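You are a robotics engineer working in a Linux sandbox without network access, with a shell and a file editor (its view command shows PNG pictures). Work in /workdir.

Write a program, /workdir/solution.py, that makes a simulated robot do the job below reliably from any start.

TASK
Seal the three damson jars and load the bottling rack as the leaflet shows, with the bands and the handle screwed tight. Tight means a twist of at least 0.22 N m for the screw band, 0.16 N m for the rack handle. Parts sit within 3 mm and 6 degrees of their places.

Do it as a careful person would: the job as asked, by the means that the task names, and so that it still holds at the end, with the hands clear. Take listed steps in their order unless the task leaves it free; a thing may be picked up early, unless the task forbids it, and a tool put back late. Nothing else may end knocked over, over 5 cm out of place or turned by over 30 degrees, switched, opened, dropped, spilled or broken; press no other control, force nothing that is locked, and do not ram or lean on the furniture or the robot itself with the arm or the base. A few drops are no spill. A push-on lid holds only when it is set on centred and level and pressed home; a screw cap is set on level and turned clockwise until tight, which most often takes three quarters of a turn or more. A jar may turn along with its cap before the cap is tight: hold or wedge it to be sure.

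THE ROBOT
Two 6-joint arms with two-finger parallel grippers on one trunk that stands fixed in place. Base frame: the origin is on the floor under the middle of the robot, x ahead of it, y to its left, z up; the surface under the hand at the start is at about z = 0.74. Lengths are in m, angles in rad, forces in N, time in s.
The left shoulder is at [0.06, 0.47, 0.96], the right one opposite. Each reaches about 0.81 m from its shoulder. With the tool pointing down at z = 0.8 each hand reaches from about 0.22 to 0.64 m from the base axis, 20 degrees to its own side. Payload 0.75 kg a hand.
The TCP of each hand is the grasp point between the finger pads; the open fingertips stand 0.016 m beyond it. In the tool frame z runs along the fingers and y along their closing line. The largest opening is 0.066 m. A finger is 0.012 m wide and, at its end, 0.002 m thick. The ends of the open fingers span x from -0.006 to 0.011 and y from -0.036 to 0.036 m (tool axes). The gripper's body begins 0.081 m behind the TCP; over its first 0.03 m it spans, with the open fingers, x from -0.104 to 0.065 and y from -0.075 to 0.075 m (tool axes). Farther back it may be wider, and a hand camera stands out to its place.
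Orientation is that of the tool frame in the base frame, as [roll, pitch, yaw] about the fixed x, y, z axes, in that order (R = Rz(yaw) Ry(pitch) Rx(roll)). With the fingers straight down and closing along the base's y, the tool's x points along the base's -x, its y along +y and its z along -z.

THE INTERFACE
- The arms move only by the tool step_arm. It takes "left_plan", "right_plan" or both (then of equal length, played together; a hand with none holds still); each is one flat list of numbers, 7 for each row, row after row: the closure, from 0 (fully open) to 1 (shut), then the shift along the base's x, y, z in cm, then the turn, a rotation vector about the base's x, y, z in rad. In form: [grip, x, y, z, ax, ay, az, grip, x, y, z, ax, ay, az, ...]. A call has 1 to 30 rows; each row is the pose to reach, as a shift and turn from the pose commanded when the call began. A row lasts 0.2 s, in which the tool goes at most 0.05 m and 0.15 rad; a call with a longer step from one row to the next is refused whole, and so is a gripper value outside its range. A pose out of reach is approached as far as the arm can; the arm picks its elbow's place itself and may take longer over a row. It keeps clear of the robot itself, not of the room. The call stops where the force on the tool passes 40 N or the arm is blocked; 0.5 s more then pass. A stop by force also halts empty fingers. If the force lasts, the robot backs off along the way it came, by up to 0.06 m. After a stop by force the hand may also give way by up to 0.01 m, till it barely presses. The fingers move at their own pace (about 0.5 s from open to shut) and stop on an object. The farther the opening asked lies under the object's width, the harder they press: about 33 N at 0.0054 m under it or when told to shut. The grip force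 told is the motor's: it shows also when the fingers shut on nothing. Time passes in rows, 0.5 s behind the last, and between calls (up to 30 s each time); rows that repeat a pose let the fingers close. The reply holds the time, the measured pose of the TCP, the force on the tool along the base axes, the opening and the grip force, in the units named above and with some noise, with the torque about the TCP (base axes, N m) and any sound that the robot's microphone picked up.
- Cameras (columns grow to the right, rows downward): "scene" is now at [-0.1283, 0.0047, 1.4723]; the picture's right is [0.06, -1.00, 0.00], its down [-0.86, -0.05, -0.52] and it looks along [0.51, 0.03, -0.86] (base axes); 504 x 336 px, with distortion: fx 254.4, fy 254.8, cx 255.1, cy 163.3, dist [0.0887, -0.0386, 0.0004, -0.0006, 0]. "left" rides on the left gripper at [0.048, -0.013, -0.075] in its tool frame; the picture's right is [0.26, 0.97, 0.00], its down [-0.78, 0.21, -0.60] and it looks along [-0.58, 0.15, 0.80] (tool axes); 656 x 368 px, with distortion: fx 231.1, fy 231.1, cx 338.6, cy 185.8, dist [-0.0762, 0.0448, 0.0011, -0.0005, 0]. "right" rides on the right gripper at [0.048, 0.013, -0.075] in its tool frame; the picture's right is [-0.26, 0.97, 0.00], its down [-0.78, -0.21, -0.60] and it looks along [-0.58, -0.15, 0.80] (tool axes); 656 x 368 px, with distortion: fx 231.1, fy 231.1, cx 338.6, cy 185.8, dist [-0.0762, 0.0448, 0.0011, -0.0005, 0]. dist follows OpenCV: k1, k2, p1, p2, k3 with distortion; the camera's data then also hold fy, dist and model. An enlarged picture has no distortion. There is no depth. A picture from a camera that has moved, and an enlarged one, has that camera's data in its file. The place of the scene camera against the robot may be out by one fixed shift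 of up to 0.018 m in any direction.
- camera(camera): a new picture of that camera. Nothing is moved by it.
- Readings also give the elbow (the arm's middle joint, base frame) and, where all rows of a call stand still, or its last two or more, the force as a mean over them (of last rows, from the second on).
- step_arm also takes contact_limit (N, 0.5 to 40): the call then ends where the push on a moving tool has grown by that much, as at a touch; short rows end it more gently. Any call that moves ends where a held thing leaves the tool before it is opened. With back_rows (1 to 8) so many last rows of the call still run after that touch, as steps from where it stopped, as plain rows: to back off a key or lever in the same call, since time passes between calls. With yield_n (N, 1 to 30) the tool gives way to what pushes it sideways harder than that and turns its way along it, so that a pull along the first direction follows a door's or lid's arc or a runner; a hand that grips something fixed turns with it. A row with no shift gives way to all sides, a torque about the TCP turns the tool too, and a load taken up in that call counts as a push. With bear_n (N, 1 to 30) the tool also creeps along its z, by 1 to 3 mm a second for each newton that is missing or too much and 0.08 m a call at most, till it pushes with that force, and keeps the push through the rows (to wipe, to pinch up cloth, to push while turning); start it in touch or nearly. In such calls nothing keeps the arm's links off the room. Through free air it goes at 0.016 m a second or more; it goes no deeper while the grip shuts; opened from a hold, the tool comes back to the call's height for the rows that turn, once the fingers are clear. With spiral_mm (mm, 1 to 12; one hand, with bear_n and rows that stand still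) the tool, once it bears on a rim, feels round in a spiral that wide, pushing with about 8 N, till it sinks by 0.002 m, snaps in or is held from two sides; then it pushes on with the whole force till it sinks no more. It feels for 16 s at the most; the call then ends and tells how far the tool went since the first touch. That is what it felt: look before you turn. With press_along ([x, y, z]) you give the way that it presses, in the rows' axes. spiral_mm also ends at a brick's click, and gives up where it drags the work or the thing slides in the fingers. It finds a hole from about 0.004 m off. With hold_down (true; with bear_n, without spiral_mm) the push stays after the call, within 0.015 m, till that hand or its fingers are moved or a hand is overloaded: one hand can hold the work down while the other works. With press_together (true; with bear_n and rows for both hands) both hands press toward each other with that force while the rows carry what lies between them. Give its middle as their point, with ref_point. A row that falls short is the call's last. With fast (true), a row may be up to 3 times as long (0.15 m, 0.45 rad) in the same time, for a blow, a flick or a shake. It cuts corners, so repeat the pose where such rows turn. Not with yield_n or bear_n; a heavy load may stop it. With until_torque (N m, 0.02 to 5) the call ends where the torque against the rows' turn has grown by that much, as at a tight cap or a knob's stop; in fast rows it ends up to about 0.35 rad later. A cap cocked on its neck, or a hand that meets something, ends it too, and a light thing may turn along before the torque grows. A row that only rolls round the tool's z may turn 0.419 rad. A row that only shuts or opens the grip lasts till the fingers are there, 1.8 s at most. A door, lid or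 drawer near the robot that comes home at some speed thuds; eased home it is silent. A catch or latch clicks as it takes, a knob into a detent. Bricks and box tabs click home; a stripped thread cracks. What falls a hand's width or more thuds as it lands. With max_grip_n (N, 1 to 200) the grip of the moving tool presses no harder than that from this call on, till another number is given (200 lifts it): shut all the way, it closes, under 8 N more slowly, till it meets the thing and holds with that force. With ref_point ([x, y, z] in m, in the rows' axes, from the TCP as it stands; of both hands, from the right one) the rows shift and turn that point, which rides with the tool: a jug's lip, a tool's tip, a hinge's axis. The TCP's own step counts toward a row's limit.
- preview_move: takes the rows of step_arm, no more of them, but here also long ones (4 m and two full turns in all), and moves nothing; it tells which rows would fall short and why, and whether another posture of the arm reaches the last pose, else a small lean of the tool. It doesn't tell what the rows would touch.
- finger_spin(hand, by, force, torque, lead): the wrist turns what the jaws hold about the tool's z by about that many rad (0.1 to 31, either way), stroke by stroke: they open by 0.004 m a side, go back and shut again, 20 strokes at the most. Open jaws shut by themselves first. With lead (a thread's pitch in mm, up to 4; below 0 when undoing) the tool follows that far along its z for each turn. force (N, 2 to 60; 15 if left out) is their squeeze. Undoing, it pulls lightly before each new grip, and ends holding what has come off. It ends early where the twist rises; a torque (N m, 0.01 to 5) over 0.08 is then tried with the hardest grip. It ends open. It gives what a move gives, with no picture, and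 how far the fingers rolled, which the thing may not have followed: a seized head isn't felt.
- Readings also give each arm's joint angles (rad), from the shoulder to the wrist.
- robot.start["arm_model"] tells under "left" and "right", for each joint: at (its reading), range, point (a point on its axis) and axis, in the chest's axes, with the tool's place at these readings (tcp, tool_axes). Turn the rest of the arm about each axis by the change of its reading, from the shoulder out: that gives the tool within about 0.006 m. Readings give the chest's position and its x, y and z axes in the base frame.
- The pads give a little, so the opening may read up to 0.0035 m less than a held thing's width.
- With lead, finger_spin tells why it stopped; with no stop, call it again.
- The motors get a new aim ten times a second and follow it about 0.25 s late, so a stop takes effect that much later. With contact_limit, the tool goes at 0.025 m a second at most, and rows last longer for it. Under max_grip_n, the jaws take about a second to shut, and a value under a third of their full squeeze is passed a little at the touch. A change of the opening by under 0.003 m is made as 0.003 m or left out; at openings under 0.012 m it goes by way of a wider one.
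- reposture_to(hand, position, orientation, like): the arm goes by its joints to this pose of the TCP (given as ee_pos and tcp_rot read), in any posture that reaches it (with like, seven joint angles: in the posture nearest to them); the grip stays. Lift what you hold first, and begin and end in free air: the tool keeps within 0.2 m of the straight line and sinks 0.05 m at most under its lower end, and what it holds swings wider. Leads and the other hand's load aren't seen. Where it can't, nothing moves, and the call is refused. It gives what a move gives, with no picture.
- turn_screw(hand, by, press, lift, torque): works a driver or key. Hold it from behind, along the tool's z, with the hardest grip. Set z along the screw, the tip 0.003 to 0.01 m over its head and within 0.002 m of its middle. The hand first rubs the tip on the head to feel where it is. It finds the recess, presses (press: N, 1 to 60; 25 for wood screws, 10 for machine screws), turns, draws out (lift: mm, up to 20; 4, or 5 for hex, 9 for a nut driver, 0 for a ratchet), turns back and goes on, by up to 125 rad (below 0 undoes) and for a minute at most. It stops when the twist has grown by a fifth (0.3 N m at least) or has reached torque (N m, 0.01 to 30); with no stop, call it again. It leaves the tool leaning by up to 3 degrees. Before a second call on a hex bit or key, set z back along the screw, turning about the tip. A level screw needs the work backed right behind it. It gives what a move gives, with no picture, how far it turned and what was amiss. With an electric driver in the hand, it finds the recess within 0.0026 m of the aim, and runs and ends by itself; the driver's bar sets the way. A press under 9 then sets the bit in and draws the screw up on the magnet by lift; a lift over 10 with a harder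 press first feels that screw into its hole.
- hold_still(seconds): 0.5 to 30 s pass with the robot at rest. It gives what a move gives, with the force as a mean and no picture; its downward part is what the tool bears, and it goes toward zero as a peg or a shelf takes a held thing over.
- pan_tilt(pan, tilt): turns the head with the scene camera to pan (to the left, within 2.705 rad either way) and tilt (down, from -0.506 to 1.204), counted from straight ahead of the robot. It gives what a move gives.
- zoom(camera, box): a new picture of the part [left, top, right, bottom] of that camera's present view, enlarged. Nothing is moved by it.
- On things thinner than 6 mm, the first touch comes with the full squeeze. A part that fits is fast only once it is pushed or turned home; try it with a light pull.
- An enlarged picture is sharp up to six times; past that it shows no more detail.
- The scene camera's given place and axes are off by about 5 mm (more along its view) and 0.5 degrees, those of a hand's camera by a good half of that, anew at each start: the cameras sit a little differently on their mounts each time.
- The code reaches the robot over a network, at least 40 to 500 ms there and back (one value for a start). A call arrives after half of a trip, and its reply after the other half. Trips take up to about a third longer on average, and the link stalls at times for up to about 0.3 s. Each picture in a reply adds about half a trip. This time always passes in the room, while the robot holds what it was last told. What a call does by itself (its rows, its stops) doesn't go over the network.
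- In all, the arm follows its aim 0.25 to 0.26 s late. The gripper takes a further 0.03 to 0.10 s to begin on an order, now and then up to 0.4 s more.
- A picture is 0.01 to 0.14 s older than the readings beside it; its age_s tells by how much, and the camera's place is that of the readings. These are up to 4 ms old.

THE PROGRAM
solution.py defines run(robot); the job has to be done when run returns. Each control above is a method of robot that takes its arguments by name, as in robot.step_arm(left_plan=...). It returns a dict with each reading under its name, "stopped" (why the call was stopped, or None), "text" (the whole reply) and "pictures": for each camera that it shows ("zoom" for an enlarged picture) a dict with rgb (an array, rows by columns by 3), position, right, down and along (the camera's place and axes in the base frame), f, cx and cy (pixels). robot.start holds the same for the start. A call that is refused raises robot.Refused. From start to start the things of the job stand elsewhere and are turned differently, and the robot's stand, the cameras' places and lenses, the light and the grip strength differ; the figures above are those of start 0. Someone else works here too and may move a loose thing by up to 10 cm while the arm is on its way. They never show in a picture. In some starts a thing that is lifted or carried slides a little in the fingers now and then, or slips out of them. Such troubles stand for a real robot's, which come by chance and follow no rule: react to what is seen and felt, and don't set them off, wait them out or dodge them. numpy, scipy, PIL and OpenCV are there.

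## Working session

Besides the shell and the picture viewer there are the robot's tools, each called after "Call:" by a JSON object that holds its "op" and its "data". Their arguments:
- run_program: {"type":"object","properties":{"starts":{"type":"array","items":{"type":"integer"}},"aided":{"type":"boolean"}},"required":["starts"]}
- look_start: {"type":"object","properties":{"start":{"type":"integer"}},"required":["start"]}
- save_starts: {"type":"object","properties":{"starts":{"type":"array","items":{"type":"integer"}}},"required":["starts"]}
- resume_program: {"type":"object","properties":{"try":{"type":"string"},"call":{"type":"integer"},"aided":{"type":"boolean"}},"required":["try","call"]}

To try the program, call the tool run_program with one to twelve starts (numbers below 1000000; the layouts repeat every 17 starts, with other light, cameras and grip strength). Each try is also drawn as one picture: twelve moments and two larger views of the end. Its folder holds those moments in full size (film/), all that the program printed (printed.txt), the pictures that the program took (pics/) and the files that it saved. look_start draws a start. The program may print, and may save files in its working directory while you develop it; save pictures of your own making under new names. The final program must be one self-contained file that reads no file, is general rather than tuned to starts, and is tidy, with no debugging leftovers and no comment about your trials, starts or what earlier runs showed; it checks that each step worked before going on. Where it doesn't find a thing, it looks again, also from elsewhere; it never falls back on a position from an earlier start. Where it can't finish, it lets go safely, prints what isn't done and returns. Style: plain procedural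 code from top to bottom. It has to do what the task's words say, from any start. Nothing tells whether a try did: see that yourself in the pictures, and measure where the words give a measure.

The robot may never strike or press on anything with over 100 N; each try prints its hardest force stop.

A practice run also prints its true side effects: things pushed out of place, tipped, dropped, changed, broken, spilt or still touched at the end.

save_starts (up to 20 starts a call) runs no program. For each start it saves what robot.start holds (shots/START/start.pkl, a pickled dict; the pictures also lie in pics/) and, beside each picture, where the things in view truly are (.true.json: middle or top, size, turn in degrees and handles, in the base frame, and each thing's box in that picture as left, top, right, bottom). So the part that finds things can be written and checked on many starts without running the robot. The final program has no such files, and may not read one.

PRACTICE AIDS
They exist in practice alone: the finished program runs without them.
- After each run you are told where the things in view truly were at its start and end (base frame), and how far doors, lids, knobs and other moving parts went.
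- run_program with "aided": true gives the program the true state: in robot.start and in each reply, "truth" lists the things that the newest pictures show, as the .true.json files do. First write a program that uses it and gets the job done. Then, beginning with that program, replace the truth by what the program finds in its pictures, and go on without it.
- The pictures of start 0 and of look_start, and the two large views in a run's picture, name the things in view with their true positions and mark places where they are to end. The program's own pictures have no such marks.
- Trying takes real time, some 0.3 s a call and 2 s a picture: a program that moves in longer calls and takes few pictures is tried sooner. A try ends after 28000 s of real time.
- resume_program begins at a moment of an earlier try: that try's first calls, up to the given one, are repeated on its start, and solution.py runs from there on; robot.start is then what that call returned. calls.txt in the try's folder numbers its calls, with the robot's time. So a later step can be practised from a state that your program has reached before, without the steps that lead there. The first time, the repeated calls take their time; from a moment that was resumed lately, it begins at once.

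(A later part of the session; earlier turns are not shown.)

View /workdir/runs/029_start92/film.png

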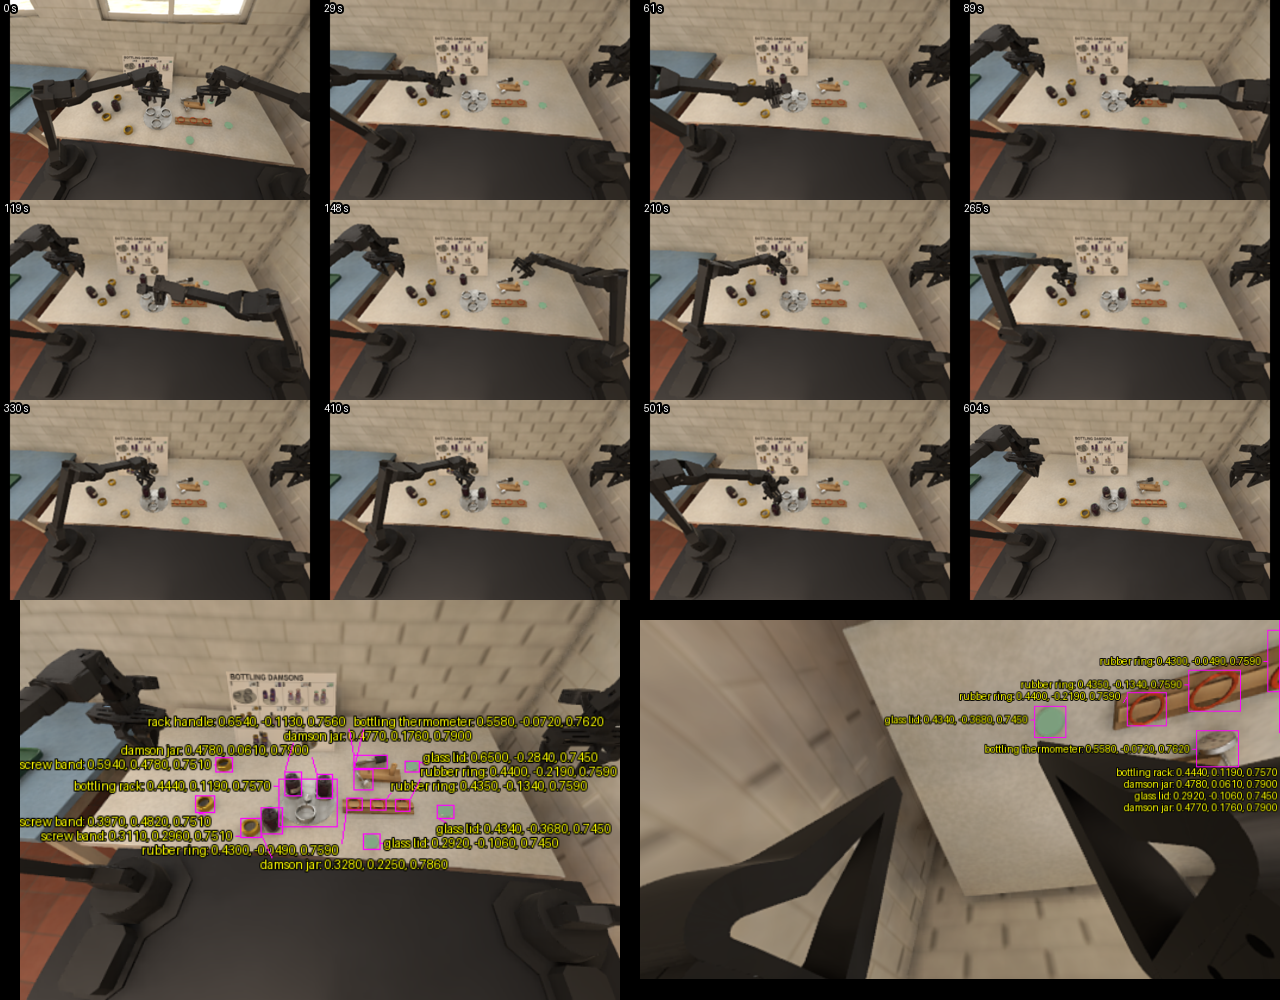

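```bash
cd /workdir && wc -l src/*.py dev/*.py && cat src/a_core.py src/c_vision.py
```

```text
   180 src/a_core.py
   296 src/c_vision.py
   167 src/d_motion.py
   147 src/e_space.py
   197 src/f_look.py
   375 src/g_find.py
   282 src/h_plan.py
   169 src/i_hands.py
   184 src/j_steps.py
    79 src/k_main.py
    14 dev/data.py
   125 dev/dbg.py
    18 dev/e0.py
    45 dev/fit0.py
    53 dev/kin.py
     4 dev/resume.py
    34 dev/t1.py
    18 dev/t10.py
    34 dev/t2.py
    43 dev/t3.py
    28 dev/t4.py
    76 dev/t5.py
    12 dev/t6.py
    13 dev/t7.py
    17 dev/t8.py
     6 dev/t9.py
    37 dev/vis.py
    38 dev/x.py
  2691 total
"""Seal three damson jars and load the bottling rack as the leaflet shows."""
import itertools

import cv2
import numpy as np
from scipy.optimize import least_squares
from scipy.spatial.transform import Rotation

# ---------------------------------------------------------------- geometry

TABLE = 0.74
UP = np.array([0.0, 0.0, 1.0])
EYE = np.eye(3)
DOWN = np.diag([-1.0, 1.0, -1.0])


def norm(v):
    return float(np.linalg.norm(v))


def unit(v):
    return np.asarray(v, float) / max(norm(v), 1e-12)


def cross(a, b):
    return np.array([a[1] * b[2] - a[2] * b[1], a[2] * b[0] - a[0] * b[2], a[0] * b[1] - a[1] * b[0]])


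def rx(a):
    c, s = np.cos(a), np.sin(a)
    return np.array([[1, 0, 0], [0, c, -s], [0, s, c]])


def ry(a):
    c, s = np.cos(a), np.sin(a)
    return np.array([[c, 0, s], [0, 1, 0], [-s, 0, c]])


def rz(a):
    c, s = np.cos(a), np.sin(a)
    return np.array([[c, -s, 0], [s, c, 0], [0, 0, 1]])


def turn(v):
    """The rotation matrix of a rotation vector."""
    return cv2.Rodrigues(np.asarray(v, float))[0]


def turn_of(R):
    """The rotation vector of a rotation matrix."""
    return Rotation.from_matrix(R).as_rotvec()


def angle(a, b):
    return float(np.arctan2(norm(cross(a, b)), np.dot(a, b)))


def swing(a, b):
    """The smallest rotation that takes direction a to direction b."""
    axis = cross(a, b)
    if norm(axis) < 1e-9:
        axis = cross(a, [0.6, 0.7, 0.3])
    return turn(unit(axis) * angle(a, b))


def heading(a):
    return np.array([np.cos(a), np.sin(a), 0.0])


def compose(a, b):
    """Poses are (position, rotation) pairs; this is pose b, given in frame a, in a's own frame of reference."""
    return a[0] + a[1] @ b[0], a[1] @ b[1]


def invert(a):
    return -a[1].T @ a[0], a[1].T


def shifted(a, d):
    return a[0] + d, a[1]


# ---------------------------------------------------------------- the arms' kinematics

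SIDE = {"left": -1, "right": 1}
OTHER = {"left": "right", "right": "left"}
SHOULDER = {hand: np.array([0.06, -0.47 * s, 0.96]) for hand, s in SIDE.items()}
UPPER_ARM = np.array([0.05955, 0.0, 0.3])
FOREARM = 0.3
WRIST_TO_TCP = 0.1997
LINK_TO_TOOL = np.array([[0, 0, 1.0], [0, 1, 0], [-1, 0, 0]])
# Joint ranges that are used: the elbow stays bent and the wrist stays away from its straight, singular posture.
JOINT_MIN = np.array([-1.2, -1.1, 0.42, -2.9, 0.28, -2.97])
JOINT_MAX = np.array([1.7, 1.21, 2.9, 2.9, 2.12, 2.97])
MAX_OPENING = 0.066

ARM = {}


def chain(hand, q):
    """The nominal tool pose at joint angles q, with the joints' axes and a point on each."""
    s, base = SIDE[hand], SHOULDER[hand]
    waist = rz(s * q[0])
    upper = waist @ ry(q[1])
    fore = upper @ ry(q[2] - np.pi / 2)
    rolled = fore @ rx(s * q[3])
    palm = rolled @ ry(q[4]) @ rx(s * q[5])
    elbow = base + upper @ UPPER_ARM
    wrist = elbow + FOREARM * fore[:, 0]
    axes = np.array([s * UP, waist[:, 1], waist[:, 1], s * fore[:, 0], rolled[:, 1], s * palm[:, 0]])
    points = np.array([base, base, elbow, wrist, wrist, wrist])
    return wrist + WRIST_TO_TCP * palm[:, 0], palm @ LINK_TO_TOOL, axes, points


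def forward(hand, q):
    return chain(hand, q)[:2]


def inverse(hand, pose):
    """Joint angles for a nominal tool pose, or None where it is out of reach."""
    s, palm = SIDE[hand], pose[1] @ LINK_TO_TOOL.T
    w = pose[0] - WRIST_TO_TCP * palm[:, 0] - SHOULDER[hand]
    out, a, d = np.hypot(w[0], w[1]), norm(UPPER_ARM), norm(w)
    if not 0.05 < d < a + FOREARM - 1e-4:
        return None
    kink = np.arctan2(UPPER_ARM[0], UPPER_ARM[2])
    waist = np.arctan2(w[1], w[0])
    lift = np.arctan2(out, w[2]) - np.arccos((a * a + d * d - FOREARM ** 2) / (2 * a * d)) - kink
    bend = np.pi - np.arccos((a * a + FOREARM ** 2 - d * d) / (2 * a * FOREARM)) + kink
    M = (rz(waist) @ ry(lift + bend - np.pi / 2)).T @ palm
    return np.array([s * waist, lift, bend, s * np.arctan2(M[1, 0], -M[2, 0]),
                     np.arccos(np.clip(M[0, 0], -1, 1)), s * np.arctan2(M[0, 1], M[0, 2])])


def gravity_levers(q):
    """How hard the arm's weight pulls on each joint, as a lever arm in m."""
    pitch = q[1] + q[2] - np.pi / 2
    upper = UPPER_ARM[0] * np.cos(q[1]) + UPPER_ARM[2] * np.sin(q[1])
    palm = 0.03 * (np.cos(pitch) * np.cos(q[4]) - np.sin(pitch) * np.cos(q[3]) * np.sin(q[4]))
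    fore = 0.52 * FOREARM * np.cos(pitch) + palm
    twist = -0.03 * np.cos(pitch) * np.sin(q[3]) * np.sin(q[4])
    nod = 0.03 * (np.cos(pitch) * np.cos(q[3]) * np.cos(q[4]) - np.sin(pitch) * np.sin(q[4]))
    return np.array([0.0, 0.83 * upper + fore, fore, twist, nod, 0.0])


# An arm's errors: joint zeros (6), bending under its weight (6), base shift and turn (6), camera shift and turn (6).
ERROR_SPREAD = np.array([0.02, 0.02, 0.02, 0.03, 0.03, 0.04, 1e-6, 0.03, 0.06, 0.1, 0.1, 1e-6,
                         0.008, 0.008, 0.008, 0.01, 0.01, 0.01, 0.004, 0.004, 0.004, 0.008, 0.008, 0.008])


def camera_pose(hand, q, errors=None):
    """Where a hand's camera truly is when its arm reads q."""
    e = ARM[hand]["errors"] if errors is None else errors
    p, R = forward(hand, q + e[:6] + e[6:12] * gravity_levers(q))
    B = turn(e[15:18])
    flange = SHOULDER[hand] + e[12:15] + B @ (p - SHOULDER[hand]), B @ R
    mount = ARM[hand]["mount"]
    return compose(flange, (mount[0] + e[18:21], turn(e[21:24]) @ mount[1]))


def tool_pose(hand, q=None):
    """Where the fingers truly are when the arm reads q (by default: now)."""
    return compose(camera_pose(hand, ARM[hand]["q"] if q is None else q), ARM[hand]["fingers"])


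def joints_for(hand, pose, margin=0.0):
    """The readings at which the fingers truly have this pose, or None where the arm cannot take it."""
    e, mount = ARM[hand]["errors"], ARM[hand]["mount"]
    camera = compose(pose, invert(ARM[hand]["fingers"]))
    p, R = compose(camera, invert((mount[0] + e[18:21], turn(e[21:24]) @ mount[1])))
    B = turn(-e[15:18])
    q = inverse(hand, (SHOULDER[hand] + B @ (p - SHOULDER[hand] - e[12:15]), B @ R))
    if q is None:
        return None
    q = q - e[:6]
    q = q - e[6:12] * gravity_levers(q)
    q[5] = (q[5] + np.pi) % (2 * np.pi) - np.pi
    return q if (q > JOINT_MIN + margin).all() and (q < JOINT_MAX - margin).all() else None


# ---------------------------------------------------------------- the parts' shapes

def tube(r_out, z0, z1, edges="tbw", r_in=0.0, x=0.0, y=0.0):
    """A tube or cylinder, sizes in mm. Edges that show: t(op) and b(ottom) rims, T and B inner rims, w(all).

    A g among them marks glass, which hides only glass.
    """
    return (x / 1e3, y / 1e3, r_in / 1e3, r_out / 1e3, z0 / 1e3, z1 / 1e3, edges)


CUPS = [0.0662 * heading(np.pi / 2 + k * 2 * np.pi / 3) for k in range(3)]
SHAPE = {
    "rack": [tube(104.6, 0, 4, "t"), tube(13.8, 4, 20, "tw"), tube(3, 20, 34, "tw")]
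    + [tube(34.4, 4, 26, "tTw", 31.3, 1e3 * c[0], 1e3 * c[1]) for c in CUPS],
    "jar": [tube(30, 0, 64, "bwg"), tube(26, 64, 84, "g"), tube(20.2, 84, 92, "g"), tube(27.3, 3, 63, "w"),
            tube(23, 63, 81, "")],
    "ring": [tube(26, 0, 2.4, "tbTBw", 21)],
    "lid": [tube(26, 0, 9.2)],
    "band": [tube(30, 0, 21.4, "bBw", 28), tube(30, 21.4, 22.8, "tTB", 20.2)],
    "handle": [tube(13.3, 0, 3.9, "tbBw", 3.3), tube(7.5, 3.9, 95.2, "w"), tube(17, 95.2, 135, "tbTw", 3.5)],
    "thermometer": [tube(2.5, 0, 85, "w"), tube(21, 85, 98)],
}
# Arcs that show on a jar's glass top: radius, height, from and to which angle off the viewer, darker inside (1) or out.
JAR_ARCS = [(20.0, 84.3, 0, 50, -1), (23.2, 80.7, 0, 150, 1), (26.7, 78.0, 0, 90, 1), (26.4, 80.4, 0, 30, -1),
            (25.9, 83.9, 30, 180, 1), (20.0, 91.9, 70, 180, 1), (20.6, 84.0, 135, 180, 1), (29.3, 65.3, 60, 115, 1)]
HEIGHT = {kind: max(t[5] for t in tubes) for kind, tubes in SHAPE.items()}
RADIUS = {kind: max(t[3] for t in tubes) for kind, tubes in SHAPE.items()}
SIZE = {kind: np.hypot(HEIGHT[kind], RADIUS[kind]) for kind in SHAPE}
# Parts that stand out by their colour are found by their outline in this mix of the log red, green and blue.
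TINT = {"ring": np.array([1.0, -1.0, 0.0]), "band": np.array([0.4, 0.6, -1.0]), "jar": np.array([-0.5, -0.4, -0.3])}


def middle(kind, pose):
    return pose[0] + pose[1][:, 2] * HEIGHT[kind] / 2


def opaque(kind):
    return [t for t in SHAPE[kind] if "g" not in t[6]]


def hidden(eye, points, tubes, slack=0.0003):
    """Which of the points lie behind one of the tubes, seen from eye (all in the tubes' frame)."""
    ray, out = points - eye, np.zeros(len(points), bool)
    a = ray[:, 0] ** 2 + ray[:, 1] ** 2 + 1e-18
    dz = np.where(np.abs(ray[:, 2]) < 1e-9, 1e-9, ray[:, 2])
    for x, y, r_in, r_out, z0, z1, _ in tubes:
        ox, oy = eye[0] - x, eye[1] - y
        b, c = ray[:, 0] * ox + ray[:, 1] * oy, ox * ox + oy * oy
        t0, t1 = (z0 + slack - eye[2]) / dz, (z1 - slack - eye[2]) / dz
        square = b * b - a * (c - (r_out - slack) ** 2)
        root = np.sqrt(np.maximum(square, 0))
        enter = np.maximum(np.maximum(np.minimum(t0, t1), 0), (-b - root) / a)
        leave = np.minimum(np.minimum(np.maximum(t0, t1), 1), (-b + root) / a)
        hit = (square > 0) & (enter < leave)
        if r_in > 0:
            square = b * b - a * (c - (r_in + slack) ** 2)
            root = np.sqrt(np.maximum(square, 0))
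            hit &= ~((square > 0) & ((-b - root) / a <= enter) & ((-b + root) / a >= leave))
        out |= hit
    return out


def outline(kind, pose, eye, step):
    """Points on the part's visible edges, a step apart, with their tangents and outward directions."""
    eye, layers = pose[1].T @ (eye - pose[0]), {}
    for x, y, r_in, r_out, z0, z1, edges in SHAPE[kind]:
        found = layers.setdefault("g" in edges, [np.zeros((0, 9))])
        for mark, r, z, cap, wall in (("t", r_out, z1, 1, 1), ("b", r_out, z0, -1, 1),
                                      ("T", r_in, z1, 1, -1), ("B", r_in, z0, -1, -1)):
            if mark in edges:
                a = np.linspace(0, 2 * np.pi, max(8, int(2 * np.pi * r / step)), endpoint=False)
                radial = np.stack([np.cos(a), np.sin(a), 0 * a], 1)
                P = [x, y, z] + r * radial
                rim = np.hstack([P, radial[:, [1, 0, 2]] * [-1, 1, 0], wall * radial + cap * UP])
                if kind in TINT:
                    rim = rim[cap * (eye[2] - z) * wall * ((eye - P) * radial).sum(1) < 0]
                found.append(rim)
        off = np.hypot(eye[0] - x, eye[1] - y)
        if "w" in edges and off > r_out:
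            n = max(1, int((z1 - z0) / step))
            heights = np.outer(z0 + (z1 - z0) * (np.arange(n) + 0.5) / n, UP)
            for sign in (-1, 1):
                radial = heading(np.arctan2(eye[1] - y, eye[0] - x) + sign * np.arccos(r_out / off))
                found.append(np.hstack([[x, y, 0] + r_out * radial + heights, np.tile(np.r_[UP, radial], (n, 1))]))
    layers = {glass: np.vstack(found) for glass, found in layers.items()}
    found = [P[~hidden(eye, P[:, :3], SHAPE[kind] if glass else opaque(kind))] for glass, P in layers.items()]
    for r, z, start, end, sign in JAR_ARCS if kind == "jar" else ():
        a = np.arange(np.radians(start), np.radians(end), 700 * step / r) + 350 * step / r
        a = np.arctan2(eye[1], eye[0]) + np.r_[a, -a]
        radial = np.stack([np.cos(a), np.sin(a), 0 * a], 1)
        found.append(np.hstack([(r * radial + z * UP) / 1e3, radial[:, [1, 0, 2]] * [-1, 1, 0], sign * radial]))
    found = np.vstack(found)
    return pose[0] + found[:, :3] @ pose[1].T, found[:, 3:6] @ pose[1].T, found[:, 6:] @ pose[1].T


# ---------------------------------------------------------------- pictures

def project(view, points):
    X = (np.asarray(points) - view["pose"][0]) @ view["pose"][1]
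    depth = np.maximum(X[..., 2], 1e-3)
    x, y = X[..., 0] / depth, X[..., 1] / depth
    if view["dist"] is not None:
        k1, k2, p1, p2, k3 = view["dist"]
        r2 = np.minimum(x * x + y * y, 4.0)
        k = 1 + r2 * (k1 + r2 * (k2 + r2 * k3))
        x, y = x * k + 2 * p1 * x * y + p2 * (r2 + 2 * x * x), y * k + p1 * (r2 + 2 * y * y) + 2 * p2 * x * y
    return np.stack([view["cx"] + view["fx"] * x, view["cy"] + view["fy"] * y], -1)


def read_view(picture):
    """A picture with its camera's data as read; "log" is its smoothed logarithm, "mask" what is not to be used."""
    u, _, vt = np.linalg.svd(np.stack([picture["right"], picture["down"], picture["along"]], 1))
    rgb = np.asarray(picture["rgb"])
    return {"rgb": rgb, "log": cv2.GaussianBlur(np.log(rgb.astype(np.float32) + 20), (0, 0), 0.8),
            "pose": (np.array(picture["position"], float), u @ vt), "mask": np.zeros(rgb.shape[:2], bool),
            "fx": picture["f"], "fy": picture.get("fy", picture["f"]), "cx": picture["cx"], "cy": picture["cy"],
            "dist": picture.get("dist")}


def in_view(view, pixels, border=3):
    rows, cols = view["mask"].shape
    u, v = pixels[..., 0], pixels[..., 1]
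    inside = (u > border) & (u < cols - 1 - border) & (v > border) & (v < rows - 1 - border)
    inside[inside] = ~view["mask"][v[inside].astype(int), u[inside].astype(int)]
    return inside


def pixel_size(view, point):
    """The length in m that one pixel covers at a point."""
    return max(0.03, (point - view["pose"][0]) @ view["pose"][1][:, 2]) / view["fx"]


def sample(image, pixels):
    pixels = pixels.astype(np.float32)
    return cv2.remap(image, pixels[..., 0], pixels[..., 1], cv2.INTER_LINEAR, borderMode=cv2.BORDER_REPLICATE)


def image_edges(view, P, tangent, outward):
    """Pixels of edge points, and the edges' outward normals in the picture."""
    p = project(view, P)
    along = project(view, P + 1e-4 * tangent) - p
    n = along[:, ::-1] * [1, -1] / (np.linalg.norm(along, axis=1)[:, None] + 1e-12)
    n *= np.where(((project(view, P + 1e-4 * outward) - p) * n).sum(1) < 0, -1, 1)[:, None]
    return p, n


def seen_edges(view, kind, pose, covers=(), spacing=5.0):
    """A part's edge points that no other part (covers: kind and pose) hides, with their pixels and normals."""
    eye = view["pose"][0]
    P, tangent, outward = outline(kind, pose, eye, max(spacing * pixel_size(view, pose[0]), 0.0008))
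    keep = (P - eye) @ view["pose"][1][:, 2] > 0.02
    for other, (p, R) in covers:
        keep &= ~hidden(R.T @ (eye - p), (P - p) @ R, opaque(other), -0.0003)
    return (P[keep],) + image_edges(view, P[keep], tangent[keep], outward[keep])


def nearest_edges(view, tint, p, n, reach):
    """For each pixel, the offset along its normal to the best edge within about reach pixels, and that edge's weight."""
    step = max(0.5, reach / 6)
    s = np.arange(-np.ceil(2 * reach / step) - 2, np.ceil(2 * reach / step) + 2.5) * step
    line = p[:, None] + s[:, None] * n[:, None]
    side = (n[:, ::-1] * [1, -1])[:, None]
    profile = sum(sample(view["log"], line + k * side) for k in (-1.2, 0, 1.2)) / 3
    rise = (profile[:, 2:] - profile[:, :-2]) / min(2 * step, 2.5)
    g = np.linalg.norm(rise, axis=2) if tint is None else np.maximum(-rise @ tint, 0) * 1.5
    peaks = (g[:, 1:-1] > g[:, :-2]) & (g[:, 1:-1] >= g[:, 2:])
    score = np.sqrt(np.minimum(g[:, 1:-1], 0.3)) * peaks * np.exp(-0.5 * (s[2:-2] / reach) ** 2)
    i, rows = score.argmax(1) + 1, np.arange(len(g))
    a, b, c = g[rows, i - 1], g[rows, i], g[rows, i + 1]
    real = score.max(1) > 0
    offset = s[i + 1] + step * 0.5 * (a - c) / np.minimum(a - 2 * b + c, -1e-9) * real
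    return offset, np.clip((b - 0.012) / 0.05, 0, 1) * real


def edge_field(view, tint, blur):
    """Two images that tell each pixel's edge direction, weighted by how distinct the edge is."""
    key = (None if tint is None else tuple(tint), round(blur, 1))
    if key not in view:
        image = view["log"] if tint is None else (view["log"] @ tint.astype(np.float32))[..., None]
        gy, gx = np.gradient(image, axis=(0, 1))
        xx, yy, xy = (gx * gx).sum(2), (gy * gy).sum(2), (gx * gy).sum(2)
        if tint is None:
            shading = sum(np.square(cv2.GaussianBlur(g, (0, 0), 3)).sum(2) for g in (gx, gy))
            field = np.dstack([xx - yy, 2 * xy]) / (xx + yy + 3 * shading + 0.04 ** 2)[..., None]
        else:
            field = -np.dstack([gx, gy]) / np.sqrt(xx + yy + 0.08 ** 2)[..., None]
        field[view["mask"]] = 0
        field[[0, -1]] = field[:, [0, -1]] = 0
        view[key] = cv2.GaussianBlur(field.astype(np.float32), (0, 0), blur)
    return view[key]


def edge_match(view, tint, pixels, n, blur):
    """How well edges with normals n lie on the picture's edges, summed, for each row of their pixels."""
    if tint is None:
        n = np.stack([n[:, 0] ** 2 - n[:, 1] ** 2, 2 * n[:, 0] * n[:, 1]], 1)
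    return np.einsum("spk,pk->s", sample(edge_field(view, tint, blur), pixels), n)


def moved(pose, centre, motion):
    """The pose after a motion: a shift and a rotation vector about centre."""
    R = turn(motion[3:])
    return centre + motion[:3] + R @ (pose[0] - centre), R @ pose[1]


def match_shifts(view, parts, shifts, stride, covers, spacing=8.0):
    """How well the parts' edges lie on the picture's after each of the shifts, which are a stride (pixels) apart."""
    score, count = np.zeros(len(shifts)), 1
    for i, (kind, pose) in enumerate(parts):
        P, p, n = seen_edges(view, kind, pose, list(covers) + parts[:i] + parts[i + 1:], spacing)
        if len(p):
            flow = (project(view, P + 1e-3 * EYE[:, None]) - p).reshape(3, -1) / 1e-3
            score += edge_match(view, TINT.get(kind), p + (shifts @ flow).reshape(len(shifts), -1, 2), n, 0.6 * stride)
            count += len(p)
    return score / count


def slide(view, parts, centre, spread, motion, reach, depth, covers, rolls):
    """Search a grid around motion, reach across the line of sight and depth along it, for the best matches of edges."""
    size, (eye, axes), now = pixel_size(view, centre), view["pose"], centre + motion[:3]
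    stride = max(0.7, reach / size / 11)
    steps = np.arange(-np.ceil(reach / size / stride), np.ceil(reach / size / stride) + 1) * stride
    ray, freedom = unit(now - eye), np.diag(np.square(spread[:3]))
    to_pixels = (project(view, now + 1e-3 * EYE) - project(view, now)).T / 1e-3
    across = freedom @ to_pixels.T @ np.linalg.inv(to_pixels @ freedom @ to_pixels.T)
    depths = np.linspace(-depth, depth, 5) if depth > 2 * stride * size else [0.0]
    grid = np.stack(np.meshgrid(steps, steps, depths), -1).reshape(-1, 3) @ np.vstack([across.T, ray])
    peaks = []
    for roll in rolls:
        trial = np.r_[motion[:3], turn_of(turn(roll * (UP if spread[3] < spread[5] else ray)) @ turn(motion[3:]))]
        score = match_shifts(view, [(kind, moved(pose, centre, trial)) for kind, pose in parts], grid, stride, covers)
        score *= np.exp(-0.01 * np.square((motion[:3] + grid) / spread[:3]).sum(1))
        for _ in range(3):
            i = score.argmax()
            peaks.append((score[i], trial + np.r_[grid[i], 0, 0, 0]))
            apart = grid - grid[i]
            score[np.linalg.norm(apart - 0.8 * np.outer(apart @ ray, ray), axis=1) < 2.2 * stride * size] = -1
    peaks.sort(key=lambda peak: -peak[0])
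    return [motion for score, motion in peaks[:4] if score >= min(0.7 * peaks[0][0], peaks[0][0])]


def refine(edges_at, centre, spread, motion, reach):
    """Least squares for the motion that lays edges on the pictures'.

    edges_at(motion) lists (view, tint, points, pixels, normals); spread is the prior's (3 m, 3 rad); reach is in m.
    """
    prior, motion = np.diag(1 / np.square(spread)), np.array(motion, float)
    fit = {"motion": motion, "good": 0.0, "count": 0, "info": 0 * prior}
    for wide in list(reach * 0.75 ** np.arange(max(2, int(np.log(reach / 0.0002) / 0.29)))) + [0]:
        rows = []
        for view, tint, P, p, n in edges_at(motion):
            keep = in_view(view, p)
            if keep.any():
                P, p, n, size = P[keep], p[keep], n[keep], pixel_size(view, centre)
                floor = max(1.0, 0.0003 / size)
                width = max(floor, wide / size)
                offset, weight = nearest_edges(view, tint, p, n, width)
                J = np.stack([((project(view, P + 1e-4 * d) - p) * n).sum(1) for d in EYE], 1) / 1e-4
                J = np.hstack([J, np.cross(P - centre - motion[:3], J)])
                rows.append(np.column_stack([J / width, offset / width, weight, np.full(len(P), width / floor)]))
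        if not rows:
            return fit
        rows = np.vstack(rows)
        J, offset, weight, step = rows[:, :6], rows[:, 6], rows[:, 7], np.zeros(6)
        trust = min(1.0, 60 / len(rows)) / 0.4 ** 2
        for _ in range(4):
            w = trust * weight / (1 + ((offset - J @ step) / 0.5) ** 2)
            info = (J * w[:, None]).T @ J
            step = np.linalg.solve(info + prior, J.T @ (w * offset) - prior @ motion)
        motion = np.r_[motion[:3] + step[:3], turn_of(turn(step[3:]) @ turn(motion[3:]))]
        good = float(np.mean((np.abs(offset - J @ step) * rows[:, 8] < 0.9) * np.minimum(1, 2 * weight)))
        fit = {"motion": motion, "good": good, "count": len(rows), "info": info}
    return fit


def align(views, parts, spread, search=0.0, covers=(), reach=0.001, roll=0.0):
    """Fit parts (kind and pose), moving as one body, to the views; fit["pose"] is that of the first part.

    They may be off by search (m) and roll (rad) as a whole, and after that their edges by reach (m).
    """
    centre = middle(*parts[0])

    def edges_at(motion):
        now = [(k, moved(pose, centre, motion)) for k, pose in parts]
        return [(view, TINT.get(k)) + seen_edges(view, k, pose, list(covers) + now[:i] + now[i + 1:])
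                for view in views for i, (k, pose) in enumerate(now)]

    starts, spread, rolls = [np.zeros(6)], np.array(spread), np.linspace(-roll, roll, 5 if roll else 1)
    if search:
        depth = min(0.016, 2 / norm(unit(centre - views[0]["pose"][0]) / spread[:3]))
        starts = [slide(views[0], parts, centre, spread, rough, 0.3 * search, 0.6 * depth, covers, 0.3 * rolls)[0]
                  for rough in slide(views[0], parts, centre, spread, starts[0], search, depth, covers, rolls)]
    fit = max((refine(edges_at, centre, spread, start, max(reach, search / 25)) for start in starts),
              key=lambda fit: fit["good"] * fit["count"] ** 0.3 - 0.02 * norm(fit["motion"] / spread) ** 2)
    fit["pose"], fit["centre"] = moved(parts[0][1], centre, fit["motion"]), centre + fit["motion"][:3]
    return fit
```

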